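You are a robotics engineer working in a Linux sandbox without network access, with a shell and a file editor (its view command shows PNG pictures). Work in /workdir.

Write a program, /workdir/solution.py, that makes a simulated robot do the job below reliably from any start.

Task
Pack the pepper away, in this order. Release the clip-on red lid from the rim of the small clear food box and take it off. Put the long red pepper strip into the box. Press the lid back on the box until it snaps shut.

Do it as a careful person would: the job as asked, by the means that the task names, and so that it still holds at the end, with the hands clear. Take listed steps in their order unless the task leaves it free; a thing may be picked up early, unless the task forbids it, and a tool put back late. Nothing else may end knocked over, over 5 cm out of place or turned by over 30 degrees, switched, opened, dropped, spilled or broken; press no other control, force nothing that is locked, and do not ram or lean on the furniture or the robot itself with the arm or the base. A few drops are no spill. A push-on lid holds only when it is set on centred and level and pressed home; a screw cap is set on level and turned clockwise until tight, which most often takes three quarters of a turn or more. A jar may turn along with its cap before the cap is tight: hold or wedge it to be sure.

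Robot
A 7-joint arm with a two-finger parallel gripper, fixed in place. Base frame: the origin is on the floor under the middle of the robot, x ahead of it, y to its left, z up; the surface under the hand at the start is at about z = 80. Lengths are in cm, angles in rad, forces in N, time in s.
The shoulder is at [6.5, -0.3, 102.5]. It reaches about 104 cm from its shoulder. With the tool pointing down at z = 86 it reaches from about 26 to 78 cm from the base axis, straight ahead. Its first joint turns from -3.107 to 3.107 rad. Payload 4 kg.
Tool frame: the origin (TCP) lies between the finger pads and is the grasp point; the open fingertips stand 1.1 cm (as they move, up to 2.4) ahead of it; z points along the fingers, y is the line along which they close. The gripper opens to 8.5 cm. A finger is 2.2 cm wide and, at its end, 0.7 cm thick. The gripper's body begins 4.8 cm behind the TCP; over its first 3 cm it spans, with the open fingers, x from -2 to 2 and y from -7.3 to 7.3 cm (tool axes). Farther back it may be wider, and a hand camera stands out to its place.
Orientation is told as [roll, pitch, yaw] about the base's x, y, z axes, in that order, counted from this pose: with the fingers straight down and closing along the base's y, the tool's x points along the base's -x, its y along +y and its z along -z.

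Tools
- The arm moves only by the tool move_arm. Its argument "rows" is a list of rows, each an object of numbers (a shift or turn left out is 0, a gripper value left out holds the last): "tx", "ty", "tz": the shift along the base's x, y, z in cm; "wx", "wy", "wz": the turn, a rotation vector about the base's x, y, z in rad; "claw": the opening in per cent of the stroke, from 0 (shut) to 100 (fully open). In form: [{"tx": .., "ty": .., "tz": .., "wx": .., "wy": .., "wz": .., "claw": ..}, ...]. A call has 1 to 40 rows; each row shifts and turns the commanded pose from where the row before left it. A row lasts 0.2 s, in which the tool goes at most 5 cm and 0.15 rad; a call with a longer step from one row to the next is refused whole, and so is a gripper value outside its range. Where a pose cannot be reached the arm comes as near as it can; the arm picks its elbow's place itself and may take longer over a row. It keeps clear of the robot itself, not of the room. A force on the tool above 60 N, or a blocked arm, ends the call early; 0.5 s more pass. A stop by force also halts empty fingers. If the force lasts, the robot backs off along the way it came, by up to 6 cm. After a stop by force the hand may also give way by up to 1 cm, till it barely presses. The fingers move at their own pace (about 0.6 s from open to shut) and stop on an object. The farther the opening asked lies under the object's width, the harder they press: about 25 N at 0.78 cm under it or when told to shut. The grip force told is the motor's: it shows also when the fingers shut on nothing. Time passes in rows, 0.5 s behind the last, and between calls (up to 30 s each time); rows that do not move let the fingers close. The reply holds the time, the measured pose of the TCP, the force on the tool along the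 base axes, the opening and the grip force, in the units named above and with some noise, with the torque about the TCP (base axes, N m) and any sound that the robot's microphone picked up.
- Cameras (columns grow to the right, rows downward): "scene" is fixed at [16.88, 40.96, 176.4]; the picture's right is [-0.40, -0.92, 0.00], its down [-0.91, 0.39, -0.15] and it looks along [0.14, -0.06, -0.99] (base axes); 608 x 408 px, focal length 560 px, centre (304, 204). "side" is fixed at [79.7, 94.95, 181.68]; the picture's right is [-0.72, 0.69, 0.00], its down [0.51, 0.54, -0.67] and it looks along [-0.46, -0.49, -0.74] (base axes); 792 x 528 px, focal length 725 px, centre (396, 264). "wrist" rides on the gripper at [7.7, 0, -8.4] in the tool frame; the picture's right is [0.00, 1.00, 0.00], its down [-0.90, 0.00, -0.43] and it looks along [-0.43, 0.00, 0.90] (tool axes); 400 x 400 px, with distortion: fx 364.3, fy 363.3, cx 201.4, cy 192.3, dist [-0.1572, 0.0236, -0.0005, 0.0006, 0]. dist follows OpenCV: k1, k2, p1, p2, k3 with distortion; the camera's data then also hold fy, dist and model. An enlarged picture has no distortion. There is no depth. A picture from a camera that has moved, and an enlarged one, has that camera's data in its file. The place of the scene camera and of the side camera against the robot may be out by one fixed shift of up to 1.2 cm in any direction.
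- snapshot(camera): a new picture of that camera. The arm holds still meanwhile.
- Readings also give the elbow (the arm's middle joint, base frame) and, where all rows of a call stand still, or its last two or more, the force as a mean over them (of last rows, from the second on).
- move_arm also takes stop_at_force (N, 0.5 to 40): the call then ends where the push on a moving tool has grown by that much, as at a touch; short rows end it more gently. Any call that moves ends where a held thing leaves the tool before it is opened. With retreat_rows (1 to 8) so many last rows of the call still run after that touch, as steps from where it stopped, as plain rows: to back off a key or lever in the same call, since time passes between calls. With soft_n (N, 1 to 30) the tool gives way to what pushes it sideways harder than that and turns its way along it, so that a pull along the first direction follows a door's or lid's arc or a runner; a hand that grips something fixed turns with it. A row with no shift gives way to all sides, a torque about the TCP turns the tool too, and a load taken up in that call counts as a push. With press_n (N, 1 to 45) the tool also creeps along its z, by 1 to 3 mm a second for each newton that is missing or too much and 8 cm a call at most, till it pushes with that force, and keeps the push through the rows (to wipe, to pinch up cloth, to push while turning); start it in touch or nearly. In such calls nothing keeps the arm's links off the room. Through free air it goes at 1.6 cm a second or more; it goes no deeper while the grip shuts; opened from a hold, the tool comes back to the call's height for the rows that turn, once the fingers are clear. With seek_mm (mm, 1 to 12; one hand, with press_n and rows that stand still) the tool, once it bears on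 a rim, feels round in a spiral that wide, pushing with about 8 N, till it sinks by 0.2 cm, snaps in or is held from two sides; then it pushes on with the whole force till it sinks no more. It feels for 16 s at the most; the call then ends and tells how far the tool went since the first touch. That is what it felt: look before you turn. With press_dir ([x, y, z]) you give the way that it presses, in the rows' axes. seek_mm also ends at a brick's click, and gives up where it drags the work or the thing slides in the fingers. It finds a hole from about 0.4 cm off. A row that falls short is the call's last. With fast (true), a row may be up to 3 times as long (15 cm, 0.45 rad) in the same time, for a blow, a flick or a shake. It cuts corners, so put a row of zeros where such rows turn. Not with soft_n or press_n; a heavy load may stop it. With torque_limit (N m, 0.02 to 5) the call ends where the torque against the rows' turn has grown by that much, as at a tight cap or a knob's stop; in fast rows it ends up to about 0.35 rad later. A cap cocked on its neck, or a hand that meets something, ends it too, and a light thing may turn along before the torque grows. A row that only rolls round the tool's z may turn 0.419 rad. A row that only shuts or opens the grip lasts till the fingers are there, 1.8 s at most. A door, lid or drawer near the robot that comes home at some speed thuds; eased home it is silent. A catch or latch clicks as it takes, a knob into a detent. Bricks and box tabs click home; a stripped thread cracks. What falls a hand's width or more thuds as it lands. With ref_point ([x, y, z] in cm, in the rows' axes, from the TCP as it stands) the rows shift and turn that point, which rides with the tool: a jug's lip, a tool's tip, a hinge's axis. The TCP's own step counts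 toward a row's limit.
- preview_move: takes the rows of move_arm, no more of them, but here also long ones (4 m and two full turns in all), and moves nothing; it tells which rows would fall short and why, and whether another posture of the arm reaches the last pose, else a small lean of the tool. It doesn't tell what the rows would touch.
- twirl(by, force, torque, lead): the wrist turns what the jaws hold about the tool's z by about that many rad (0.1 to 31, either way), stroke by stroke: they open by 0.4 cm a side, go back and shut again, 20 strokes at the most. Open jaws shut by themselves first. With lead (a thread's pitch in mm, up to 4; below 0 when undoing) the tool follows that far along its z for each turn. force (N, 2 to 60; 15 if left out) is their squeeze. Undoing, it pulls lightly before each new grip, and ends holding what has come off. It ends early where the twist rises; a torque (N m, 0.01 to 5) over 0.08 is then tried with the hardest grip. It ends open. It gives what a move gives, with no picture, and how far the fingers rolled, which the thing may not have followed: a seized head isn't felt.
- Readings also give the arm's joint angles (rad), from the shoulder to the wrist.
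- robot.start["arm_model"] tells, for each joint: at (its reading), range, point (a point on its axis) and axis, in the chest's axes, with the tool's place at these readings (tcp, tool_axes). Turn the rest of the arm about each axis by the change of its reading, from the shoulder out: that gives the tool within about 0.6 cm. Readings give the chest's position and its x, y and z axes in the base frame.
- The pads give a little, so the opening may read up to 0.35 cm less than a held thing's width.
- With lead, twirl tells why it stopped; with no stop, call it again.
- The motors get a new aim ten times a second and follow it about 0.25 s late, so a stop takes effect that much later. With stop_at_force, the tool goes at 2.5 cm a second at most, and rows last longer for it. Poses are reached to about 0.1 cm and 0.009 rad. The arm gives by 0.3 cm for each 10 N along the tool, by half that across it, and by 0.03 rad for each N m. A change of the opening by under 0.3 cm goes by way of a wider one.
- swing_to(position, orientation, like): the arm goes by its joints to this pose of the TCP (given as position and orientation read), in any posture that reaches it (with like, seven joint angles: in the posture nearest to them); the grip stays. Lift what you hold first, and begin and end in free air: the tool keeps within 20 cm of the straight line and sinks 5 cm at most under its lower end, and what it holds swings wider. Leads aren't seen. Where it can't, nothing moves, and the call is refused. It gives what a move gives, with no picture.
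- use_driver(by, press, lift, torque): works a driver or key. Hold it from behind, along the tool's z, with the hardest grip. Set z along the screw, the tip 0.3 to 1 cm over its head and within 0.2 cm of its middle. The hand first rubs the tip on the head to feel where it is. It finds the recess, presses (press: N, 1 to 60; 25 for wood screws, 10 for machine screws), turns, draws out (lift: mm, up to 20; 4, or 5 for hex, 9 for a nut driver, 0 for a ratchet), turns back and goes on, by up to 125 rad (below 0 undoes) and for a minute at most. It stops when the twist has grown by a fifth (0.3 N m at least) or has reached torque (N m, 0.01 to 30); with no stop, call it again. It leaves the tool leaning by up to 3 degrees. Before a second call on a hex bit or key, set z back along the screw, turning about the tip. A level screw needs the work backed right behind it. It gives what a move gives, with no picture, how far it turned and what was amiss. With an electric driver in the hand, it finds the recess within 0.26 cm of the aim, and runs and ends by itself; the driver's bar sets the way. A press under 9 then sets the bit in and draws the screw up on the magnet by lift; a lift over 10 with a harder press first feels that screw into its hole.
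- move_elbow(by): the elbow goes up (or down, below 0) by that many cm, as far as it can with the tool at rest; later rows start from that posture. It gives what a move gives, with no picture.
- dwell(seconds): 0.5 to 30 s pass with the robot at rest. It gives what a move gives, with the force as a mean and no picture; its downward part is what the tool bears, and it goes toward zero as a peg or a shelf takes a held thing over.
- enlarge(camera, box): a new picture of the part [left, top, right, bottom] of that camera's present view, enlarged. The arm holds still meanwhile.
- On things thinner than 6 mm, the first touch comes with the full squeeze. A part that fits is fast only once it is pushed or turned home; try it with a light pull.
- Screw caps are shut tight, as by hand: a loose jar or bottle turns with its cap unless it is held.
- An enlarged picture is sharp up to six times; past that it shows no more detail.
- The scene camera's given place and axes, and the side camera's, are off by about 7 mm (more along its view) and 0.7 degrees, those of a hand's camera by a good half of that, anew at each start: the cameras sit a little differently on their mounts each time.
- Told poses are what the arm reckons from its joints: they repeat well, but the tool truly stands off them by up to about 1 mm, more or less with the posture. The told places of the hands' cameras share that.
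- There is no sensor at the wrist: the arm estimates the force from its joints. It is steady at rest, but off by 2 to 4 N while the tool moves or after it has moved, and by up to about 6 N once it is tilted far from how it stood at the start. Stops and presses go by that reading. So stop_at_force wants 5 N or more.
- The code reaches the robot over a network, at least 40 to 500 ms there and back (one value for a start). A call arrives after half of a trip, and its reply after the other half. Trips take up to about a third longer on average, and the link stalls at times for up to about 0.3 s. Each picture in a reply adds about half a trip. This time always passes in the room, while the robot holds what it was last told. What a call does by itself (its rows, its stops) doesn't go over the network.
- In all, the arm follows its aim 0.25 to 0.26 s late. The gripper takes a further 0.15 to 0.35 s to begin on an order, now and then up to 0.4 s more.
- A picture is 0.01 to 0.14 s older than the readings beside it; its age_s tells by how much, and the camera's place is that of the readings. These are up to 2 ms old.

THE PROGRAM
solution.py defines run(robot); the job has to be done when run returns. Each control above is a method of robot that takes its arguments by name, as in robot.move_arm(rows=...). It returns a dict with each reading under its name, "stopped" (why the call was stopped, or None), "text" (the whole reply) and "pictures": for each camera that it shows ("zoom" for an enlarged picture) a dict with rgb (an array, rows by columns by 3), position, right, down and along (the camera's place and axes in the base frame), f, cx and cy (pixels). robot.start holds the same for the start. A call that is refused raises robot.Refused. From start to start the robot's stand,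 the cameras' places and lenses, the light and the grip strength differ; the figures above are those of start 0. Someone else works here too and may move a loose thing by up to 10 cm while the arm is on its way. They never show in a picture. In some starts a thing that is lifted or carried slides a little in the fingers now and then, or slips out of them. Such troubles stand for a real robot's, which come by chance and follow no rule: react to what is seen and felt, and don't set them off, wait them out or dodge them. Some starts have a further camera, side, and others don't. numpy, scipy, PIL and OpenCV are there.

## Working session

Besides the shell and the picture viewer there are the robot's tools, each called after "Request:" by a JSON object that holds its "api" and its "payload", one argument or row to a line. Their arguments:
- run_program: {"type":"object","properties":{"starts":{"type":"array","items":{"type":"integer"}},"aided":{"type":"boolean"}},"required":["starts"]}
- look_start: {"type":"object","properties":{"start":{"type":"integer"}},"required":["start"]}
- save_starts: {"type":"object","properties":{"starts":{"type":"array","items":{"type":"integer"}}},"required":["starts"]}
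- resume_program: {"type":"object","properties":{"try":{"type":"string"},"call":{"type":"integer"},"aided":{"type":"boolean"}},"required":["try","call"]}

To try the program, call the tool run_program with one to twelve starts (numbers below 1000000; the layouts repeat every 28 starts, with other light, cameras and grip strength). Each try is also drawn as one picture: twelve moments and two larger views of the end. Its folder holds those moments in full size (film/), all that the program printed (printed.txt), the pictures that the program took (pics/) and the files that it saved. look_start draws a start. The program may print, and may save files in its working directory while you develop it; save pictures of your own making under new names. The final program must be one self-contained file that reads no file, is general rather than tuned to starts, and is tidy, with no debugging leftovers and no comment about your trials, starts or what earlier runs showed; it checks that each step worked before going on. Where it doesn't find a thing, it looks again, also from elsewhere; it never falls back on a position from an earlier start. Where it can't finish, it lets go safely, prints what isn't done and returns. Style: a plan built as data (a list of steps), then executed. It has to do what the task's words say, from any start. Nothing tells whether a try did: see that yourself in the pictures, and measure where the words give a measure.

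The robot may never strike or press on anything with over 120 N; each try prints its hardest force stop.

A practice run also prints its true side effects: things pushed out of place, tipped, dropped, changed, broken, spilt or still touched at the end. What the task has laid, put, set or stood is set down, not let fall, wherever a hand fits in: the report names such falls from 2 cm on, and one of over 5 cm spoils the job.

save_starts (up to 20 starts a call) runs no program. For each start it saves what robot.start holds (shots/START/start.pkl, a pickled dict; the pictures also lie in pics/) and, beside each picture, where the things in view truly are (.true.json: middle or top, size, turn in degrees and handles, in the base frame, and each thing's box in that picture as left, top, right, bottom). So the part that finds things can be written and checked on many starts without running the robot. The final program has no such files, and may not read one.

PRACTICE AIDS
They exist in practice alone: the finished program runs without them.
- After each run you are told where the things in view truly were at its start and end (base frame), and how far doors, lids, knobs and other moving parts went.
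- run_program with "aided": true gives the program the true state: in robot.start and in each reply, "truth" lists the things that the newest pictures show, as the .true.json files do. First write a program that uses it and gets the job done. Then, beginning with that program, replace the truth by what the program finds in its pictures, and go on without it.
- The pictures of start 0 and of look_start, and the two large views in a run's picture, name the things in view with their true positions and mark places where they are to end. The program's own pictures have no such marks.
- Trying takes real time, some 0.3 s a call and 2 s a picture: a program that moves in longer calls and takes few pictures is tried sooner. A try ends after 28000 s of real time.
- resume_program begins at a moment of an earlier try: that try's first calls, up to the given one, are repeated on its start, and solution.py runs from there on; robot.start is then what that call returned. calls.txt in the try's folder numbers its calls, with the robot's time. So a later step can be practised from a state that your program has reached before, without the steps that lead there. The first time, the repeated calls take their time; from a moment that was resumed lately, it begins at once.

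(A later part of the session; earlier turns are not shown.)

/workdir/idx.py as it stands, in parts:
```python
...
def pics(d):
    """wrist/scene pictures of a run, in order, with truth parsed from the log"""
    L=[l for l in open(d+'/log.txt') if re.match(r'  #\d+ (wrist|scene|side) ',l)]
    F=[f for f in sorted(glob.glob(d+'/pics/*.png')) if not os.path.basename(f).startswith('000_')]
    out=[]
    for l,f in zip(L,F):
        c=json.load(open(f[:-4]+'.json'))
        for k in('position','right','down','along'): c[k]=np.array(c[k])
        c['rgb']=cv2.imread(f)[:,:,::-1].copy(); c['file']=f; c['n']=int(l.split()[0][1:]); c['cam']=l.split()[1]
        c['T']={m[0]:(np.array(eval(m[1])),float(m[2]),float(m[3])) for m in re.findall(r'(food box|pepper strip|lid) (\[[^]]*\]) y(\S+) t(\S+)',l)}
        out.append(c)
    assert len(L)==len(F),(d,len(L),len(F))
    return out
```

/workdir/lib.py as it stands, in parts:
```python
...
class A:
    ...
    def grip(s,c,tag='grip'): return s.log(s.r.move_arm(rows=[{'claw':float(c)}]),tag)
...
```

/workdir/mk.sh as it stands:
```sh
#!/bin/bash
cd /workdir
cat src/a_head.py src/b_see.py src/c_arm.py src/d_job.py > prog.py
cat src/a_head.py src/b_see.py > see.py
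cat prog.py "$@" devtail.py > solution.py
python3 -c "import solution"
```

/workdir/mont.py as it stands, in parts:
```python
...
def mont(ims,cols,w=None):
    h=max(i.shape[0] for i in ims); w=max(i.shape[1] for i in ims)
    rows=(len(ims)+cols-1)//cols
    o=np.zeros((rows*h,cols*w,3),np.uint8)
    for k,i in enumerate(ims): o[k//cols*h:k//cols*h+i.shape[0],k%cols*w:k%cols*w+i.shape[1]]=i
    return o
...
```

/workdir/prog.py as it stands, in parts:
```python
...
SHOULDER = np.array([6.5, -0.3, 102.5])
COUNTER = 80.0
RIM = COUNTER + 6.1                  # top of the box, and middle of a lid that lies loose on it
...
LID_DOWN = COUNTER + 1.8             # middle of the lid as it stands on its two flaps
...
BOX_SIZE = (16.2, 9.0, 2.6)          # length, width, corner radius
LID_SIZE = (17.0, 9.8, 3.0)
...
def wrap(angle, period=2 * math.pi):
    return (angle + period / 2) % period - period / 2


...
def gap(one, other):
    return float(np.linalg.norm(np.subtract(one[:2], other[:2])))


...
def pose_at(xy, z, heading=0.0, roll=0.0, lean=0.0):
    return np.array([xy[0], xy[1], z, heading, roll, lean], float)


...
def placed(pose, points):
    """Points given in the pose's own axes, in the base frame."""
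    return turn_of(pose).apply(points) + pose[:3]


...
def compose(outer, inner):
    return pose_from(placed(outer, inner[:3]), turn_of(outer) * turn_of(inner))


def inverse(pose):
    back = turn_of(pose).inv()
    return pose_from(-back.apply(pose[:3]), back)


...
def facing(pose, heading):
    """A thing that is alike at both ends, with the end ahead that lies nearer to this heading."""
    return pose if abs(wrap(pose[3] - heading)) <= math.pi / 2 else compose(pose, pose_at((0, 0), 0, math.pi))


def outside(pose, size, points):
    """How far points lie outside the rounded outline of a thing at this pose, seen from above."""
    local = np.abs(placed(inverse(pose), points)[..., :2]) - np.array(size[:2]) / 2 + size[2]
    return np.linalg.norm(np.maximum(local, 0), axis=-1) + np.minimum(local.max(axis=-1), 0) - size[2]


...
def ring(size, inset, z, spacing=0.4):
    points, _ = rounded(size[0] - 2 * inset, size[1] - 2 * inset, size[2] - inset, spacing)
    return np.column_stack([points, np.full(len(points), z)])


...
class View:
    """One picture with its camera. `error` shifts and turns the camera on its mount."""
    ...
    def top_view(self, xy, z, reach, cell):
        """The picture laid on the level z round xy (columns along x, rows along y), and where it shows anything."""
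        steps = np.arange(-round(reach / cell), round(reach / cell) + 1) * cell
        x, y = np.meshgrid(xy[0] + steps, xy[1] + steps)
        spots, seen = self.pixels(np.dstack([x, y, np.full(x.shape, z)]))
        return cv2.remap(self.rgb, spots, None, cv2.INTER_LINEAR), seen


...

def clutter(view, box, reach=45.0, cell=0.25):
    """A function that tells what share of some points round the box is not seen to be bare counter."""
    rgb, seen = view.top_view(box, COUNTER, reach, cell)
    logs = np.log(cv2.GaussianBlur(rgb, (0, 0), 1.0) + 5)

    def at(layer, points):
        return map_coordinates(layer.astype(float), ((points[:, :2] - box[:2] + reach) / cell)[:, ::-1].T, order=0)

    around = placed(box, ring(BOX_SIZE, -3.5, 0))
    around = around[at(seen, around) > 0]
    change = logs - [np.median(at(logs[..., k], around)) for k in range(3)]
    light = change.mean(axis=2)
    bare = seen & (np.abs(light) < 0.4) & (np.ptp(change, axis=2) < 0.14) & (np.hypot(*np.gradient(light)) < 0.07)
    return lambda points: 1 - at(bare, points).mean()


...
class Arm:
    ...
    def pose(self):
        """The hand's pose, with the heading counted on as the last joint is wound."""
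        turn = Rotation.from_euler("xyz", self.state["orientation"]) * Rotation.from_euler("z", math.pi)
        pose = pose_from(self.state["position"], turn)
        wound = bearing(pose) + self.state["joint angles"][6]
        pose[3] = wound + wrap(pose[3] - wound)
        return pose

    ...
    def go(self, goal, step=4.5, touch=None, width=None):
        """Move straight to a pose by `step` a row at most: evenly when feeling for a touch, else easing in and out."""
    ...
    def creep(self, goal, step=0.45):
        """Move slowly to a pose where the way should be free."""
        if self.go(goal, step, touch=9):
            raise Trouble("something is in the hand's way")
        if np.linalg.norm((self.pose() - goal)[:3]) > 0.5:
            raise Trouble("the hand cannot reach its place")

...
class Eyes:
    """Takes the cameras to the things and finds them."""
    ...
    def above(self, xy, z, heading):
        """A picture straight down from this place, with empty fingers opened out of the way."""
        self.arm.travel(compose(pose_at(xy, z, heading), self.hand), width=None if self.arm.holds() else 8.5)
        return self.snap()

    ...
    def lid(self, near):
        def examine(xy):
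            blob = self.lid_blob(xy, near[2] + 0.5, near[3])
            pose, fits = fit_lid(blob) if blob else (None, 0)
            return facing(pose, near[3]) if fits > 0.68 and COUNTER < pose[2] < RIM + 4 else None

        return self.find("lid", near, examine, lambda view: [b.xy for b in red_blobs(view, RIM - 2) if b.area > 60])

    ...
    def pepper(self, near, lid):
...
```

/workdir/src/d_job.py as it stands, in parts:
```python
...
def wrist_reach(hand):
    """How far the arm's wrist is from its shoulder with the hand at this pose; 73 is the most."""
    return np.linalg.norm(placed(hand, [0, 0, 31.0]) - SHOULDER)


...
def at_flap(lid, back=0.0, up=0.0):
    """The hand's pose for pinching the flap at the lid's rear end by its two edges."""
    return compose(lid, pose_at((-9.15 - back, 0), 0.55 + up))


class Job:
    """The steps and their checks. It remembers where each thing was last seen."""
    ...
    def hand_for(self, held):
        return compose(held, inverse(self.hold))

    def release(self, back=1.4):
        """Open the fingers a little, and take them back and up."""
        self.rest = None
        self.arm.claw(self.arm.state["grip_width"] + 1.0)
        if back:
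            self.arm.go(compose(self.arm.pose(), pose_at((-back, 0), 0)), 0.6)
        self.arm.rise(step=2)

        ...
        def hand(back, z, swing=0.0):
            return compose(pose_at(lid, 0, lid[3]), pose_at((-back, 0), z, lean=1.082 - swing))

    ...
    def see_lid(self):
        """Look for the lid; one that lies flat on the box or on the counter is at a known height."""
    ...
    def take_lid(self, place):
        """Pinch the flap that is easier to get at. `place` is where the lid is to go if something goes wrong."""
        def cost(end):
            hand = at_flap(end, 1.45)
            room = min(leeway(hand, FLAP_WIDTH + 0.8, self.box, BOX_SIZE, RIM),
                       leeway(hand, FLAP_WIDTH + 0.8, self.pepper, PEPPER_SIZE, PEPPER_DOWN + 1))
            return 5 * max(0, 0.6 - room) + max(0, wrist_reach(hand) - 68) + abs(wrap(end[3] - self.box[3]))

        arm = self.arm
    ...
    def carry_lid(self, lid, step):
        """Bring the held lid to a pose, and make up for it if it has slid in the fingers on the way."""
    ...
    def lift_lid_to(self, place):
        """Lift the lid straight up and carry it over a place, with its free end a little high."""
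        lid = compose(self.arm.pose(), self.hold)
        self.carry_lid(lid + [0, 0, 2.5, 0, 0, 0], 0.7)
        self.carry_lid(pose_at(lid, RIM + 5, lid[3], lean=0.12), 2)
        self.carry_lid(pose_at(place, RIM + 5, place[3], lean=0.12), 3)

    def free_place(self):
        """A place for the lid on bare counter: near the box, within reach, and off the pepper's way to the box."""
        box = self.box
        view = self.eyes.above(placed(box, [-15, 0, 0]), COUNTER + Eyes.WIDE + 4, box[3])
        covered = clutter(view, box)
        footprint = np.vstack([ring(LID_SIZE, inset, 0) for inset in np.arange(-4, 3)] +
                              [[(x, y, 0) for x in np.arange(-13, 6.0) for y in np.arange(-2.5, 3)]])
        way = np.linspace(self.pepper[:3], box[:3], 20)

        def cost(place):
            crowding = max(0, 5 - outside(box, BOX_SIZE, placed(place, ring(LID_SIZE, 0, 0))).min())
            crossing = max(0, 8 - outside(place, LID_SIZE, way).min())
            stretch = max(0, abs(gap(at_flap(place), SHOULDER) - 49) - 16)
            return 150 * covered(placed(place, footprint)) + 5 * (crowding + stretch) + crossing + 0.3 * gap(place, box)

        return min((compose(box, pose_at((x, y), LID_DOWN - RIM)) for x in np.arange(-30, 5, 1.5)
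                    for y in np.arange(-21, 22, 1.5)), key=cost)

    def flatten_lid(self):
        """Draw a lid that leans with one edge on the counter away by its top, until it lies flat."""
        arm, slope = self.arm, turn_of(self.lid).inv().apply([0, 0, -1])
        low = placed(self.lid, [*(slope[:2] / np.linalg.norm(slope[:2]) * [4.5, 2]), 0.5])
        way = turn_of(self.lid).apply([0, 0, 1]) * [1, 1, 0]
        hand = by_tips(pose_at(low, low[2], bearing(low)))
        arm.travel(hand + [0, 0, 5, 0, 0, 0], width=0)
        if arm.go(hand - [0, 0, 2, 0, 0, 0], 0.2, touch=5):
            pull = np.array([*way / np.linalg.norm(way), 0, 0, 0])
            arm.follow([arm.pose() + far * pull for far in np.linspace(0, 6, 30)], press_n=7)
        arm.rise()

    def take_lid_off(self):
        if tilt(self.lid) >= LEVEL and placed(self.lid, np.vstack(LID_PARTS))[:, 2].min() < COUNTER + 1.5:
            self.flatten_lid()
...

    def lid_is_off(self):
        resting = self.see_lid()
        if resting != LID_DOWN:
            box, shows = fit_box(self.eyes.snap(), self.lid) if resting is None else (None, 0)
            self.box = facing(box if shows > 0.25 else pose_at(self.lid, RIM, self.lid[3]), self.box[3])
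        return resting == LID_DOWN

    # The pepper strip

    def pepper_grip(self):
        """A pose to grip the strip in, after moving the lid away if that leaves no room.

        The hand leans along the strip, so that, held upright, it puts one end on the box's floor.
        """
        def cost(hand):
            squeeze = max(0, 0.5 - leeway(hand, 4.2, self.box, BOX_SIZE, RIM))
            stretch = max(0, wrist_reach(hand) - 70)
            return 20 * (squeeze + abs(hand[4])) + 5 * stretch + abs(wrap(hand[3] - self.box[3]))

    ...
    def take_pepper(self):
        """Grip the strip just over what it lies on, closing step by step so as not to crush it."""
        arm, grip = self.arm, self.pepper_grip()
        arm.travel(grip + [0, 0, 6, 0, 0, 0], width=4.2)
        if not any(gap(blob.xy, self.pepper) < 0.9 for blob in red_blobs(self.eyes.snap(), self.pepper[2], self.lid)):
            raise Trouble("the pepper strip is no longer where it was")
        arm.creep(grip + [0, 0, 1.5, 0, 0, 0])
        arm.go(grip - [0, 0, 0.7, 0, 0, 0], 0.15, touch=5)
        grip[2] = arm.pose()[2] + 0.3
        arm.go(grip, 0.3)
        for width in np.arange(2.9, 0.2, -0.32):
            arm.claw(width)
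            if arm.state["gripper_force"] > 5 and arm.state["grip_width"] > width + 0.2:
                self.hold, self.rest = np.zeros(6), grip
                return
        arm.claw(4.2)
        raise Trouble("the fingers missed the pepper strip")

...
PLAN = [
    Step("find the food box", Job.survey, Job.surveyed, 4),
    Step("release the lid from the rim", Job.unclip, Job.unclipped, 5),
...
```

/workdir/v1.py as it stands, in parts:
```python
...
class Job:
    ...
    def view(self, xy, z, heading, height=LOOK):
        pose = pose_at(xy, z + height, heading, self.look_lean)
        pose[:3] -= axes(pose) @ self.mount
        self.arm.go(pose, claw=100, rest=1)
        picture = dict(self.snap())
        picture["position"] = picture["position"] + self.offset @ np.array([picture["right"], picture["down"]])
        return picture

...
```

```bash
cd /workdir && cp -r src src_v3 && python3 - <<'E'
import re
b=open('src/b_see.py').read()
i=b.index('def clutter(')
b=b[:i]+'''def free_room(view, box, lid, reach=45.0, cell=0.25):
    """A function that tells how far points round the box are from all that is not seen to be bare counter or lid."""
    rgb, seen = view.top_view(box, COUNTER, reach, cell)
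    logs = np.log(cv2.GaussianBlur(rgb, (0, 0), 1.0) + 5)

    def cells(points):
        return (points[:, :2] - box[:2] + reach) / cell

    def at(layer, points):
        return map_coordinates(layer.astype(float), cells(points)[:, ::-1].T, order=0)

    around = placed(box, ring(BOX_SIZE, -3.5, 0))
    around = around[at(seen, around) > 0]
    change = logs - [np.median(at(logs[..., k], around)) for k in range(3)]
    light = change.mean(axis=2)
    bare = seen & (np.abs(light) < 0.4) & (np.ptp(change, axis=2) < 0.14) & (np.hypot(*np.gradient(light)) < 0.07)
    taken = cv2.fillConvexPoly(np.uint8(~bare), cv2.convexHull(np.int32(cells(placed(lid, ring(LID_SIZE, -2, 0))))), 0)
    _, patches, measures, _ = cv2.connectedComponentsWithStats(taken)
    taken[measures[patches, cv2.CC_STAT_AREA] * cell ** 2 < 0.5] = 0
    room = cv2.distanceTransform(1 - taken, cv2.DIST_L2, 5) * cell
    return lambda points: at(room, points)

'''
open('src/b_see.py','w').write(b)

d=open('src/d_job.py').read()
i=d.index('    def free_place(self):'); j=d.index('    def lid_is_off(self):')
d=d[:i]+'''    def free_place(self):
        """A place for the lid on bare counter: near the box, within reach, and off the pepper's way to the box."""
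        box = self.box
        room = free_room(self.eyes.above(placed(box, [-15, 0, 0]), COUNTER + Eyes.WIDE + 4, box[3]), box, self.lid)
        footprint = np.vstack([ring(LID_SIZE, inset, 0) for inset in (0, 1.5, 2.9)] +
                              [[(-10, y, 0) for y in np.arange(-5, 5.1, 0.4)]])
        way = np.linspace(self.pepper[:3], box[:3], 20)

        def cost(place):
            points = placed(place, footprint)
            clutter = np.maximum(0, 4.5 - room(points))
            crowding = max(0, 5 - outside(box, BOX_SIZE, points).min())
            crossing = np.maximum(0, 8 - outside(place, LID_SIZE, way))
            stretch = max(0, abs(gap(at_flap(place), SHOULDER) - 49) - 16)
            return (20 * clutter.mean() + 5 * (clutter.max() + crowding + stretch) + 3 * crossing[0] + crossing.max() +
                    0.3 * gap(place, box))

        return min((compose(box, pose_at((x, y), LID_DOWN - RIM)) for x in np.arange(-36, 5, 1.5)
                    for y in np.arange(-21, 22, 1.5)), key=cost)

    def take_lid_off(self):
        place = self.free_place()
        self.see_lid()
        self.take_lid(place)
        place = facing(place, self.lid[3])
        self.lift_lid_to(place)
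        self.arm.creep(self.hand_for(place + [0, 0, 2, 0, 0, 0]))
        self.carry_lid(place + [0, 0, 1.2, 0, 0, 0], 1)
        self.arm.go(self.hand_for(place - [0, 0, 0.4, 0, 0, 0]), 0.2, touch=5)
        self.release()

'''+d[j:]
d=d.replace('''            return 5 * max(0, 0.6 - room) + max(0, wrist_reach(hand) - 68) + abs(wrap(end[3] - self.box[3]))
''','''            too_low = max(0, COUNTER + 2.2 - hand[2])
            return 5 * max(0, 0.6 - room) + 20 * too_low + max(0, wrist_reach(hand) - 68) + abs(wrap(end[3] - self.box[3]))
''')
open('src/d_job.py','w').write(d)
E
./mk.sh
cat > t_cl.py <<'E'
import sys,re,glob,cv2,numpy as np,time,types
from idx import pics
import prog
from prog import *
from mont import mont
from PIL import Image
ims=[]
for arg in sys.argv[1:]:
    d,_,k=arg.partition(':'); k=int(k or 0)
    L=open(d+'/log.txt').read()
    m=re.findall(r'#(\d+) wrist[^\n]*\n\s+> free_place (\[[^]]*\])',L)[k]
    n=int(m[0]); old=np.array(eval(m[1]))
    c=[p for p in pics(d) if p['n']==n][0]
    v=View(c); b,y,_=c['T']['food box']; box=facing(pose_at(b,RIM,np.radians(y)),old[3])
    l,y,_=c['T']['lid']; lid=pose_at(l,l[2],np.radians(y))
    pp=[p['T']['pepper strip'] for p in pics(d) if 'pepper strip' in p['T'] and p['n']<=n][-1]
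    job=types.SimpleNamespace(box=box,lid=lid,pepper=pose_at(pp[0],81.2),eyes=types.SimpleNamespace(above=lambda *a:v))
    t=time.time(); place=Job.free_place(job); t=time.time()-t
    rgb,seen=v.top_view(box,COUNTER,45,0.25)
    f=free_room(v,box,lid)
    room=f.__closure__[f.__code__.co_freevars.index('room')].cell_contents
    im=rgb.copy(); im[room==0]*=[1,0.5,1]
    im=np.ascontiguousarray(im.astype(np.uint8))
    for q,col in((old,(0,0,255)),(place,(0,160,0))):
      for p in (placed(q,ring(LID_SIZE,0,0))[:,:2]-box[:2]+45)/0.25: cv2.circle(im,tuple(np.int32(p)),1,col,-1)
    ims.append(im[::-1][40:]); print(arg,np.round(compose(inverse(box),place)[:2],1),round(t,2))
Image.fromarray(mont(ims,4)).save('t.png')
E
python3 t_cl.py runs/031_start{0,1,2,3,4,6,8,11} runs/033_start1:1 runs/032_start{5,8,11}:1
```

```text
runs/031_start0 [-21.    7.5] 0.23
runs/031_start1 [-22.5   4.5] 0.22
runs/031_start2 [-22.5   3. ] 0.22
runs/031_start3 [-22.5   4.5] 0.22
runs/031_start4 [-21.    7.5] 0.21
runs/031_start6 [-21.    7.5] 0.21
runs/031_start8 [-22.5   3. ] 0.21
runs/031_start11 [-22.5   4.5] 0.2
runs/033_start1:1 [-31.5   7.5] 0.21
runs/032_start5:1 [-22.5   0. ] 0.21
runs/032_start8:1 [-22.5   1.5] 0.21
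runs/032_start11:1 [-22.5   0. ] 0.2
```

View /workdir/t.png

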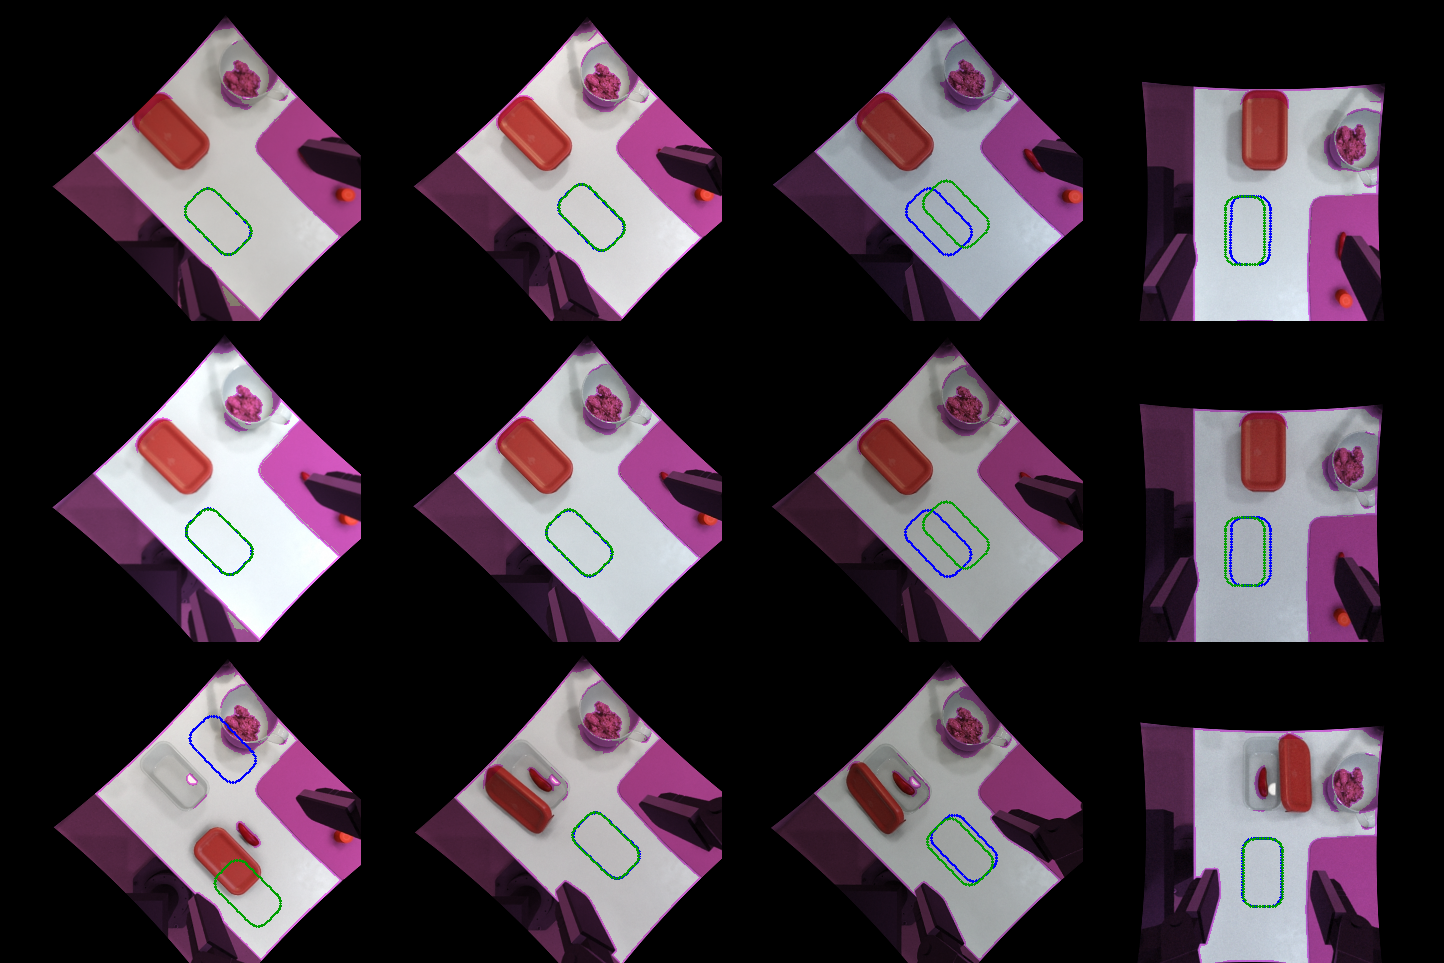

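```bash
cd /workdir && python3 - <<'E'
d=open('src/d_job.py').read()
d=d.replace("stretch = max(0, wrist_reach(hand) - 70)","stretch = max(0, wrist_reach(hand) - 71)")
d=d.replace("        grip[2] = arm.pose()[2] + 0.3\n","        grip[2] = arm.pose()[2] + 0.3 - 0.8 * abs(grip[4])\n")
open('src/d_job.py','w').write(d)
E
./mk.sh && tail -3 prog.py; cat moves.py
```

```text
def run(robot):
    for step in execute(PLAN, Job(robot)):
        print(f"Not done: {step.name}")
import sys,re,glob,numpy as np
for d in sorted(sum([glob.glob('runs/'+a) for a in sys.argv[1:]],[])):
    try: L=open(d+'/log.txt').read().split('\n')
    except: continue
    last={}; held=False; out=[]
    for l in L:
        m=re.search(r' w([\d.]+)/([\d.]+)',l)
        if m and float(m[1])>0.5 and float(m[2])>2: last={k:v for k,v in last.items() if k!={True:'lid',False:'pepper strip'}[float(m[1])>4]}; held={True:'lid',False:'pepper strip'}[float(m[1])>4]
        elif m: held=None
        for n,c,y in re.findall(r'(food box|pepper strip|lid) (\[[^]]*\]) y(\S+)',l):
            c=np.array(eval(c))
            if n==held: continue
            if n in last and np.linalg.norm((c-last[n][0])[:2])>1.8: out.append('%s %s->%s yaw %s->%s at %s..%s'%(n,last[n][0],c,last[n][1],y,last[n][2],l.split()[0]))
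            last[n]=(c,y,l.split()[0])
    if out: print(d,out)
```

Request:
{"api": "run_program", "payload": {
  "starts": [100,101,102,103,104,105,106,107,108,109,110,111],
  "aided": true
}}

```text
start 100: the program ran to its end; ended at 228 s after 106 calls; force stops 0; side effects: none; picture: runs/034_start100/film.png
truly, at the start (base frame, cm): food box middle [19.1, 50.2, 83.0], turned -45.0 degrees; pepper strip middle [50.9, 45.3, 81.2], turned -45.0 degrees; lid middle [19.1, 50.2, 85.9], turned -45.0 degrees
truly, at the end (base frame, cm): food box middle [18.4, 50.1, 83.0], turned -45.0 degrees; pepper strip middle [18.4, 49.9, 81.2], turned -45.0 degrees; lid middle [18.4, 50.1, 85.9], turned -45.0 degrees; minced chicken middle [34.1, 62.7, 82.0]; mince cup middle [36.9, 63.1, 83.8], turned -27.0 degrees; chicken morsel middle [34.3, 67.1, 82.1]; utensil drawer middle [31.6, 41.0, 70.2], slid to 0.0 (shut 0.0, open 33.0); stove knob middle [27.1, 79.4, 84.0], turned to 0.0 degrees (shut 0.0, open 170.0); starch cup middle [46.1, 72.4, 83.8], turned -54.0 degrees; gas can lever middle [22.9, 84.8, 85.4], slid to 0.0 (shut 0.0, open 2.4); chopping board middle [58.6, 44.7, 80.2], turned -45.0 degrees; carrot piece middle [59.4, 36.8, 81.8], turned -45.0 degrees
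truly, parts that move: stove knob turns from 0 (shut) to 170 (open) degrees: 0 at the start, 0 to 0 on the way, 0 at the end; utensil drawer slides from 0 (shut) to 330 (open) mm: 0 at the start, 0 to 0 on the way, 0 at the end; gas can lever slides from 0 (shut) to 24 (open) mm: 0 at the start, 0 to 0 on the way, 0 at the end; gas can cover turns from 0 (shut) to 108 (open) degrees: -0 at the start, -0 to -0 on the way, -0 at the end; cutlery drawer slides from 0 (shut) to 330 (open) mm: 0 at the start, 0 to 0 on the way, 0 at the end; kitchen timer dial turns from 0 (shut) to 355 (open) degrees: 0 at the start, 0 to 0 on the way, 0 at the end

start 101: the program ran to its end; ended at 206 s after 105 calls; force stops 0; side effects: none; picture: runs/034_start101/film.png
truly, at the start (base frame, cm): food box middle [22.6, 53.7, 83.0], turned -45.0 degrees; pepper strip middle [54.5, 48.9, 81.2], turned -45.0 degrees; lid middle [22.6, 53.7, 85.9], turned -45.0 degrees
truly, at the end (base frame, cm): food box middle [22.0, 53.7, 83.0], turned -45.0 degrees; pepper strip middle [21.9, 53.6, 81.2], turned -44.0 degrees; lid middle [22.0, 53.7, 85.9], turned -45.0 degrees; minced chicken middle [37.6, 66.2, 82.0]; mince cup middle [40.5, 66.6, 83.8], turned -27.0 degrees; chicken morsel middle [37.8, 70.7, 82.1]; stove knob middle [30.6, 83.0, 84.0], turned to 0.0 degrees (shut 0.0, open 170.0); starch cup middle [49.6, 75.9, 83.8], turned -54.0 degrees; gas can lever middle [26.4, 88.3, 85.4], slid to 0.0 (shut 0.0, open 2.4); chopping board middle [62.1, 48.2, 80.2], turned -45.0 degrees; carrot piece middle [62.9, 40.4, 81.8], turned -45.0 degrees
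truly, parts that move: stove knob turns from 0 (shut) to 170 (open) degrees: 0 at the start, 0 to 0 on the way, 0 at the end; utensil drawer slides from 0 (shut) to 330 (open) mm: 0 at the start, 0 to 0 on the way, 0 at the end; gas can lever slides from 0 (shut) to 24 (open) mm: 0 at the start, 0 to 0 on the way, 0 at the end; gas can cover turns from 0 (shut) to 108 (open) degrees: -0 at the start, -0 to -0 on the way, -0 at the end; kitchen timer dial turns from 0 (shut) to 355 (open) degrees: 0 at the start, 0 to 0 on the way, 0 at the end

start 102: the program ran to its end; ended at 219 s after 110 calls; force stops 0; side effects: none; picture: runs/034_start102/film.png
truly, at the start (base frame, cm): food box middle [15.5, 53.7, 83.0], turned -45.0 degrees; pepper strip middle [47.4, 48.8, 81.2], turned -45.0 degrees; kitchen timer dial middle [67.2, 21.2, 84.8], turned to 0.0 degrees (shut 0.0, open 355.0); carrot piece middle [55.8, 40.4, 81.8], turned -45.0 degrees; kitchen timer middle [67.2, 21.2, 81.7], turned -35.0 degrees; chopping board middle [55.1, 48.2, 80.2], turned -45.0 degrees; salt shaker middle [78.8, 37.2, 84.4], turned -45.0 degrees; linen drawer middle [60.5, 12.1, 70.2], slid to 0.0 (shut 0.0, open 33.0)
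truly, at the end (base frame, cm): food box middle [14.8, 53.7, 83.0], turned -45.0 degrees; pepper strip middle [14.9, 53.6, 81.2], turned -47.0 degrees; lid middle [14.8, 53.7, 85.9], turned -45.0 degrees; minced chicken middle [30.5, 66.2, 82.0]; mince cup middle [33.4, 66.6, 83.8], turned -27.0 degrees; chicken morsel middle [30.8, 70.7, 82.1]; utensil drawer middle [28.1, 44.5, 70.2], slid to 0.0 (shut 0.0, open 33.0); stove knob middle [23.5, 83.0, 84.0], turned to 0.0 degrees (shut 0.0, open 170.0); starch cup middle [42.5, 75.9, 83.8], turned -54.0 degrees; gas can lever middle [19.4, 88.3, 85.4], slid to 0.0 (shut 0.0, open 2.4); chopping board middle [55.1, 48.2, 80.2], turned -45.0 degrees; carrot piece middle [55.8, 40.4, 81.8], turned -45.0 degrees
truly, parts that move: kitchen timer dial turns from 0 (shut) to 355 (open) degrees: 0 at the start, 0 to 0 on the way, 0 at the end; linen drawer slides from 0 (shut) to 330 (open) mm: 0 at the start, 0 to 0 on the way, 0 at the end; stove knob turns from 0 (shut) to 170 (open) degrees: 0 at the start, 0 to 0 on the way, 0 at the end; utensil drawer slides from 0 (shut) to 330 (open) mm: 0 at the start, 0 to 0 on the way, 0 at the end; gas can lever slides from 0 (shut) to 24 (open) mm: 0 at the start, 0 to 0 on the way, 0 at the end; gas can cover turns from 0 (shut) to 108 (open) degrees: -0 at the start, -0 to -0 on the way, -0 at the end

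start 103: the program ran to its end; ended at 215 s after 108 calls; force stops 0; side effects: none; picture: runs/034_start103/film.png
truly, at the start (base frame, cm): food box middle [44.0, 27.0, 83.0], turned -90.0 degrees; pepper strip middle [63.1, 1.0, 81.2], turned -90.0 degrees; lid middle [44.0, 27.0, 85.9], turned -90.0 degrees; minced chicken middle [63.4, 25.2, 82.0]; mince cup middle [65.7, 23.4, 83.8], turned -72.0 degrees; chicken morsel middle [66.7, 28.2, 82.1]; utensil drawer middle [46.3, 11.6, 70.2], slid to 0.0 (shut 0.0, open 33.0); stove knob middle [70.3, 42.0, 84.0], turned to 0.0 degrees (shut 0.0, open 170.0); starch cup middle [78.8, 23.6, 83.8], turned -99.0 degrees
truly, at the end (base frame, cm): food box middle [43.1, 27.4, 83.0], turned -90.0 degrees; pepper strip middle [43.1, 27.4, 81.2], turned -90.0 degrees; lid middle [43.1, 27.4, 86.1], turned -90.0 degrees; minced chicken middle [63.4, 25.2, 82.0]; mince cup middle [65.7, 23.4, 83.8], turned -72.0 degrees; chicken morsel middle [66.7, 28.2, 82.1]; utensil drawer middle [46.3, 11.6, 70.2], slid to 0.0 (shut 0.0, open 33.0); stove knob middle [70.3, 42.0, 84.0], turned to 0.0 degrees (shut 0.0, open 170.0); starch cup middle [78.8, 23.6, 83.8], turned -99.0 degrees; gas can lever middle [71.2, 48.7, 85.4], slid to 0.0 (shut 0.0, open 2.4); chopping board middle [68.0, -4.9, 80.2], turned -90.0 degrees; carrot piece middle [63.0, -11.0, 81.8], turned -90.0 degrees
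truly, parts that move: utensil drawer slides from 0 (shut) to 330 (open) mm: 0 at the start, 0 to 0 on the way, 0 at the end; stove knob turns from 0 (shut) to 170 (open) degrees: 0 at the start, 0 to 0 on the way, 0 at the end; gas can lever slides from 0 (shut) to 24 (open) mm: 0 at the start, 0 to 0 on the way, 0 at the end; cutlery drawer slides from 0 (shut) to 330 (open) mm: 0 at the start, 0 to 0 on the way, 0 at the end; gas can cover turns from 0 (shut) to 108 (open) degrees: -0 at the start, -0 to -0 on the way, -0 at the end; kitchen timer dial turns from 0 (shut) to 355 (open) degrees: 0 at the start, 0 to 0 on the way, 0 at the end; linen drawer slides from 0 (shut) to 330 (open) mm: 0 at the start, 0 to 0 on the way, 0 at the end

start 104: the program ran to its end; ended at 199 s after 110 calls; force stops 0; side effects: none; picture: runs/034_start104/film.png
truly, at the start (base frame, cm): food box middle [15.5, 53.7, 83.0], turned -45.0 degrees; pepper strip middle [47.4, 48.8, 81.2], turned -45.0 degrees; lid middle [15.5, 53.7, 85.9], turned -45.0 degrees
truly, at the end (base frame, cm): food box middle [14.8, 53.6, 83.0], turned -46.0 degrees; pepper strip middle [15.2, 53.6, 81.2], turned -47.0 degrees; lid middle [14.8, 53.6, 85.9], turned -46.0 degrees; minced chicken middle [30.5, 66.2, 82.0]; mince cup middle [33.4, 66.6, 83.8], turned -27.0 degrees; chicken morsel middle [30.8, 70.7, 82.1]; stove knob middle [23.5, 83.0, 84.0], turned to 0.0 degrees (shut 0.0, open 170.0); starch cup middle [42.5, 75.9, 83.8], turned -54.0 degrees; gas can lever middle [19.4, 88.3, 85.4], slid to 0.0 (shut 0.0, open 2.4); chopping board middle [55.1, 48.2, 80.2], turned -45.0 degrees; carrot piece middle [55.8, 40.4, 81.8], turned -45.0 degrees
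truly, parts that move: stove knob turns from 0 (shut) to 170 (open) degrees: 0 at the start, 0 to 0 on the way, 0 at the end; utensil drawer slides from 0 (shut) to 330 (open) mm: 0 at the start, 0 to 0 on the way, 0 at the end; gas can lever slides from 0 (shut) to 24 (open) mm: 0 at the start, 0 to 0 on the way, 0 at the end; gas can cover turns from 0 (shut) to 108 (open) degrees: -0 at the start, -0 to -0 on the way, -0 at the end; kitchen timer dial turns from 0 (shut) to 355 (open) degrees: 0 at the start, 0 to 0 on the way, 0 at the end

start 105: the program ran to its end; ended at 195 s after 114 calls; force stops 0; side effects: none; picture: runs/034_start105/film.png
truly, at the start (base frame, cm): food box middle [44.0, 27.0, 83.0], turned -90.0 degrees; pepper strip middle [63.1, 1.0, 81.2], turned -90.0 degrees; lid middle [44.0, 27.0, 85.9], turned -90.0 degrees
truly, at the end (base frame, cm): food box middle [43.1, 27.4, 83.0], turned -90.0 degrees; pepper strip middle [43.1, 26.7, 81.2], turned -92.0 degrees; lid middle [43.1, 27.4, 86.1], turned -90.0 degrees; minced chicken middle [63.4, 25.2, 82.0]; mince cup middle [65.7, 23.4, 83.8], turned -72.0 degrees; chicken morsel middle [66.7, 28.2, 82.1]; stove knob middle [70.3, 42.0, 84.0], turned to 0.0 degrees (shut 0.0, open 170.0); starch cup middle [78.8, 23.6, 83.8], turned -99.0 degrees; gas can lever middle [71.2, 48.7, 85.4], slid to 0.0 (shut 0.0, open 2.4); chopping board middle [68.0, -4.9, 80.2], turned -90.0 degrees; carrot piece middle [63.0, -11.0, 81.8], turned -90.0 degrees
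truly, parts that move: stove knob turns from 0 (shut) to 170 (open) degrees: 0 at the start, 0 to 0 on the way, 0 at the end; utensil drawer slides from 0 (shut) to 330 (open) mm: 0 at the start, 0 to 0 on the way, 0 at the end; gas can lever slides from 0 (shut) to 24 (open) mm: 0 at the start, 0 to 0 on the way, 0 at the end; gas can cover turns from 0 (shut) to 108 (open) degrees: -0 at the start, -0 to -0 on the way, -0 at the end; kitchen timer dial turns from 0 (shut) to 355 (open) degrees: 0 at the start, 0 to 0 on the way, 0 at the end

start 106: the program ran to its end; ended at 195 s after 107 calls; force stops 0; side effects: none; picture: runs/034_start106/film.png
truly, at the start (base frame, cm): food box middle [15.5, 53.7, 83.0], turned -45.0 degrees; pepper strip middle [47.4, 48.8, 81.2], turned -45.0 degrees; lid middle [15.5, 53.7, 85.9], turned -45.0 degrees; minced chicken middle [30.5, 66.2, 82.0]; mince cup middle [33.4, 66.6, 83.8], turned -27.0 degrees; utensil drawer middle [28.1, 44.5, 70.2], slid to 0.0 (shut 0.0, open 33.0); carrot piece middle [55.8, 40.4, 81.8], turned -45.0 degrees; chicken morsel middle [30.8, 70.7, 82.1]; chopping board middle [55.1, 48.2, 80.2], turned -45.0 degrees
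truly, at the end (base frame, cm): food box middle [14.8, 53.6, 83.0], turned -45.0 degrees; pepper strip middle [14.8, 53.5, 81.2], turned -47.0 degrees; lid middle [14.8, 53.6, 85.9], turned -45.0 degrees; minced chicken middle [30.5, 66.2, 82.0]; mince cup middle [33.4, 66.6, 83.8], turned -27.0 degrees; chicken morsel middle [30.8, 70.7, 82.1]; starch cup middle [42.5, 75.9, 83.8], turned -54.0 degrees; chopping board middle [55.1, 48.2, 80.2], turned -45.0 degrees; carrot piece middle [55.8, 40.4, 81.8], turned -45.0 degrees
truly, parts that move: utensil drawer slides from 0 (shut) to 330 (open) mm: 0 at the start, 0 to 0 on the way, 0 at the end; stove knob turns from 0 (shut) to 170 (open) degrees: 0 at the start, 0 to 0 on the way, 0 at the end; kitchen timer dial turns from 0 (shut) to 355 (open) degrees: 0 at the start, 0 to 0 on the way, 0 at the end

start 107: the program ran to its end; ended at 196 s after 111 calls; force stops 0; side effects: none; picture: runs/034_start107/film.png
truly, at the start (base frame, cm): food box middle [44.0, 27.0, 83.0], turned -90.0 degrees; pepper strip middle [63.1, 1.0, 81.2], turned -90.0 degrees; kitchen timer dial middle [57.5, -32.5, 84.8], turned to 0.0 degrees (shut 0.0, open 355.0)
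truly, at the end (base frame, cm): food box middle [43.2, 27.3, 83.0], turned -91.0 degrees; pepper strip middle [43.3, 27.2, 81.2], turned -92.0 degrees; lid middle [43.2, 27.3, 85.9], turned -91.0 degrees; minced chicken middle [63.4, 25.2, 82.0]; mince cup middle [65.7, 23.4, 83.8], turned -72.0 degrees; chicken morsel middle [66.7, 28.2, 82.1]; utensil drawer middle [46.3, 11.6, 70.2], slid to 0.0 (shut 0.0, open 33.0); stove knob middle [70.3, 42.0, 84.0], turned to 0.0 degrees (shut 0.0, open 170.0); starch cup middle [78.8, 23.6, 83.8], turned -99.0 degrees; gas can lever middle [71.2, 48.7, 85.4], slid to 0.0 (shut 0.0, open 2.4); chopping board middle [68.0, -4.9, 80.2], turned -90.0 degrees; carrot piece middle [63.0, -11.0, 81.8], turned -90.0 degrees
truly, parts that move: kitchen timer dial turns from 0 (shut) to 355 (open) degrees: 0 at the start, 0 to 0 on the way, 0 at the end; stove knob turns from 0 (shut) to 170 (open) degrees: 0 at the start, 0 to 0 on the way, 0 at the end; utensil drawer slides from 0 (shut) to 330 (open) mm: 0 at the start, 0 to 0 on the way, 0 at the end; gas can lever slides from 0 (shut) to 24 (open) mm: 0 at the start, 0 to 0 on the way, 0 at the end; gas can cover turns from 0 (shut) to 108 (open) degrees: -0 at the start, -0 to -0 on the way, -0 at the end; cutlery drawer slides from 0 (shut) to 330 (open) mm: 0 at the start, 0 to 0 on the way, 0 at the end

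start 108: the program ran to its end; ended at 189 s after 107 calls; force stops 0; side effects: none; picture: runs/034_start108/film.png
truly, at the start (base frame, cm): food box middle [15.5, 53.7, 83.0], turned -45.0 degrees; pepper strip middle [47.4, 48.8, 81.2], turned -45.0 degrees; carrot piece middle [55.8, 40.4, 81.8], turned -45.0 degrees; kitchen timer dial middle [67.2, 21.2, 84.8], turned to 0.0 degrees (shut 0.0, open 355.0); chopping board middle [55.1, 48.2, 80.2], turned -45.0 degrees; kitchen timer middle [67.2, 21.2, 81.7], turned -35.0 degrees; lid middle [15.5, 53.7, 85.9], turned -45.0 degrees; utensil drawer middle [28.1, 44.5, 70.2], slid to 0.0 (shut 0.0, open 33.0); salt shaker middle [78.8, 37.2, 84.4], turned -45.0 degrees
truly, at the end (base frame, cm): food box middle [14.6, 53.4, 83.0], turned -46.0 degrees; pepper strip middle [14.7, 53.2, 81.2], turned -46.0 degrees; lid middle [14.6, 53.4, 85.9], turned -46.0 degrees; minced chicken middle [30.5, 66.2, 82.0]; mince cup middle [33.4, 66.6, 83.8], turned -27.0 degrees; chicken morsel middle [30.8, 70.7, 82.1]; utensil drawer middle [28.1, 44.5, 70.2], slid to 0.0 (shut 0.0, open 33.0); stove knob middle [23.5, 83.0, 84.0], turned to 0.0 degrees (shut 0.0, open 170.0); starch cup middle [42.5, 75.9, 83.8], turned -54.0 degrees; gas can lever middle [19.4, 88.3, 85.4], slid to 0.0 (shut 0.0, open 2.4); chopping board middle [55.1, 48.2, 80.2], turned -45.0 degrees; carrot piece middle [55.8, 40.4, 81.8], turned -45.0 degrees
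truly, parts that move: kitchen timer dial turns from 0 (shut) to 355 (open) degrees: 0 at the start, 0 to 0 on the way, 0 at the end; utensil drawer slides from 0 (shut) to 330 (open) mm: 0 at the start, 0 to 0 on the way, 0 at the end; stove knob turns from 0 (shut) to 170 (open) degrees: 0 at the start, 0 to 0 on the way, 0 at the end; gas can lever slides from 0 (shut) to 24 (open) mm: 0 at the start, 0 to 0 on the way, 0 at the end; gas can cover turns from 0 (shut) to 108 (open) degrees: -0 at the start, -0 to -0 on the way, -0 at the end; linen drawer slides from 0 (shut) to 330 (open) mm: 0 at the start, 0 to 0 on the way, 0 at the end

start 109: the program ran to its end; ended at 209 s after 107 calls; force stops 0; side effects: none; picture: runs/034_start109/film.png
truly, at the start (base frame, cm): food box middle [44.0, 27.0, 83.0], turned -90.0 degrees; pepper strip middle [63.1, 1.0, 81.2], turned -90.0 degrees; carrot piece middle [63.0, -11.0, 81.8], turned -90.0 degrees; lid middle [44.0, 27.0, 85.9], turned -90.0 degrees; chopping board middle [68.0, -4.9, 80.2], turned -90.0 degrees; mince cup middle [65.7, 23.4, 83.8], turned -72.0 degrees; minced chicken middle [63.4, 25.2, 82.0]; utensil drawer middle [46.3, 11.6, 70.2], slid to 0.0 (shut 0.0, open 33.0); kitchen timer dial middle [57.5, -32.5, 84.8], turned to 0.0 degrees (shut 0.0, open 355.0); kitchen timer middle [57.5, -32.5, 81.7], turned -80.0 degrees
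truly, at the end (base frame, cm): food box middle [43.4, 27.6, 83.0], turned -89.0 degrees; pepper strip middle [43.6, 27.6, 81.2], turned -92.0 degrees; lid middle [43.4, 27.6, 85.9], turned -89.0 degrees; minced chicken middle [63.4, 25.2, 82.0]; mince cup middle [65.7, 23.4, 83.8], turned -72.0 degrees; chicken morsel middle [66.7, 28.2, 82.1]; utensil drawer middle [46.3, 11.6, 70.2], slid to 0.0 (shut 0.0, open 33.0); stove knob middle [70.3, 42.0, 84.0], turned to 0.0 degrees (shut 0.0, open 170.0); starch cup middle [78.8, 23.6, 83.8], turned -99.0 degrees; gas can lever middle [71.2, 48.7, 85.4], slid to 0.0 (shut 0.0, open 2.4); chopping board middle [68.0, -4.9, 80.2], turned -90.0 degrees; carrot piece middle [63.0, -11.0, 81.8], turned -90.0 degrees
truly, parts that move: utensil drawer slides from 0 (shut) to 330 (open) mm: 0 at the start, 0 to 0 on the way, 0 at the end; kitchen timer dial turns from 0 (shut) to 355 (open) degrees: 0 at the start, 0 to 0 on the way, 0 at the end; stove knob turns from 0 (shut) to 170 (open) degrees: 0 at the start, 0 to 0 on the way, 0 at the end; gas can lever slides from 0 (shut) to 24 (open) mm: 0 at the start, 0 to 0 on the way, 0 at the end; cutlery drawer slides from 0 (shut) to 330 (open) mm: 0 at the start, 0 to 0 on the way, 0 at the end; gas can cover turns from 0 (shut) to 108 (open) degrees: -0 at the start, -0 to -0 on the way, -0 at the end

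start 110: the program ran to its end; ended at 206 s after 107 calls; force stops 0; side effects: none; picture: runs/034_start110/film.png
truly, at the start (base frame, cm): food box middle [15.6, 53.7, 83.0], turned -45.0 degrees; pepper strip middle [47.4, 48.8, 81.2], turned -45.0 degrees; lid middle [15.6, 53.7, 85.9], turned -45.0 degrees
truly, at the end (base frame, cm): food box middle [14.8, 53.7, 83.0], turned -45.0 degrees; pepper strip middle [14.9, 53.7, 81.2], turned -48.0 degrees; lid middle [14.8, 53.7, 86.1], turned -45.0 degrees; minced chicken middle [30.6, 66.2, 82.0]; mince cup middle [33.4, 66.6, 83.8], turned -27.0 degrees; chicken morsel middle [30.8, 70.6, 82.1]; utensil drawer middle [28.1, 44.5, 70.2], slid to 0.0 (shut 0.0, open 33.0); stove knob middle [23.6, 83.0, 84.0], turned to 0.0 degrees (shut 0.0, open 170.0); starch cup middle [42.6, 75.9, 83.8], turned -54.0 degrees; gas can lever middle [19.4, 88.3, 85.4], slid to 0.0 (shut 0.0, open 2.4); chopping board middle [55.1, 48.2, 80.2], turned -45.0 degrees; carrot piece middle [55.8, 40.3, 81.8], turned -45.0 degrees
truly, parts that move: stove knob turns from 0 (shut) to 170 (open) degrees: 0 at the start, 0 to 0 on the way, 0 at the end; gas can lever slides from 0 (shut) to 24 (open) mm: 0 at the start, 0 to 0 on the way, 0 at the end; utensil drawer slides from 0 (shut) to 330 (open) mm: 0 at the start, 0 to 0 on the way, 0 at the end; cutlery drawer slides from 0 (shut) to 330 (open) mm: 0 at the start, 0 to 0 on the way, 0 at the end; gas can cover turns from 0 (shut) to 108 (open) degrees: -0 at the start, -0 to -0 on the way, -0 at the end; kitchen timer dial turns from 0 (shut) to 355 (open) degrees: 0 at the start, 0 to 0 on the way, 0 at the end; linen drawer slides from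 0 (shut) to 330 (open) mm: 0 at the start, 0 to 0 on the way, 0 at the end

start 111: the program ran to its end; ended at 232 s after 109 calls; force stops 0; side effects: none; picture: runs/034_start111/film.png
truly, at the start (base frame, cm): food box middle [44.0, 27.0, 83.0], turned -90.0 degrees; pepper strip middle [63.1, 1.0, 81.2], turned -90.0 degrees; carrot piece middle [63.0, -11.0, 81.8], turned -90.0 degrees; kitchen timer dial middle [57.5, -32.5, 84.8], turned to 0.0 degrees (shut 0.0, open 355.0)
truly, at the end (base frame, cm): food box middle [43.5, 27.5, 83.0], turned -89.0 degrees; pepper strip middle [43.5, 27.4, 81.2], turned -87.0 degrees; lid middle [43.5, 27.5, 85.9], turned -89.0 degrees; minced chicken middle [63.4, 25.2, 82.0]; mince cup middle [65.7, 23.4, 83.8], turned -72.0 degrees; chicken morsel middle [66.7, 28.2, 82.1]; utensil drawer middle [46.3, 11.6, 70.2], slid to 0.0 (shut 0.0, open 33.0); stove knob middle [70.3, 42.0, 84.0], turned to 0.0 degrees (shut 0.0, open 170.0); starch cup middle [78.8, 23.6, 83.8], turned -99.0 degrees; gas can lever middle [71.2, 48.7, 85.4], slid to 0.0 (shut 0.0, open 2.4); chopping board middle [68.0, -4.9, 80.2], turned -90.0 degrees; carrot piece middle [63.0, -11.0, 81.8], turned -90.0 degrees
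truly, parts that move: kitchen timer dial turns from 0 (shut) to 355 (open) degrees: 0 at the start, 0 to 0 on the way, 0 at the end; utensil drawer slides from 0 (shut) to 330 (open) mm: 0 at the start, 0 to 0 on the way, 0 at the end; stove knob turns from 0 (shut) to 170 (open) degrees: 0 at the start, 0 to 0 on the way, 0 at the end; gas can lever slides from 0 (shut) to 24 (open) mm: 0 at the start, 0 to 0 on the way, 0 at the end; gas can cover turns from 0 (shut) to 108 (open) degrees: -0 at the start, -0 to -0 on the way, -0 at the end; linen drawer slides from 0 (shut) to 330 (open) mm: 0 at the start, 0 to 0 on the way, 0 at the end
```

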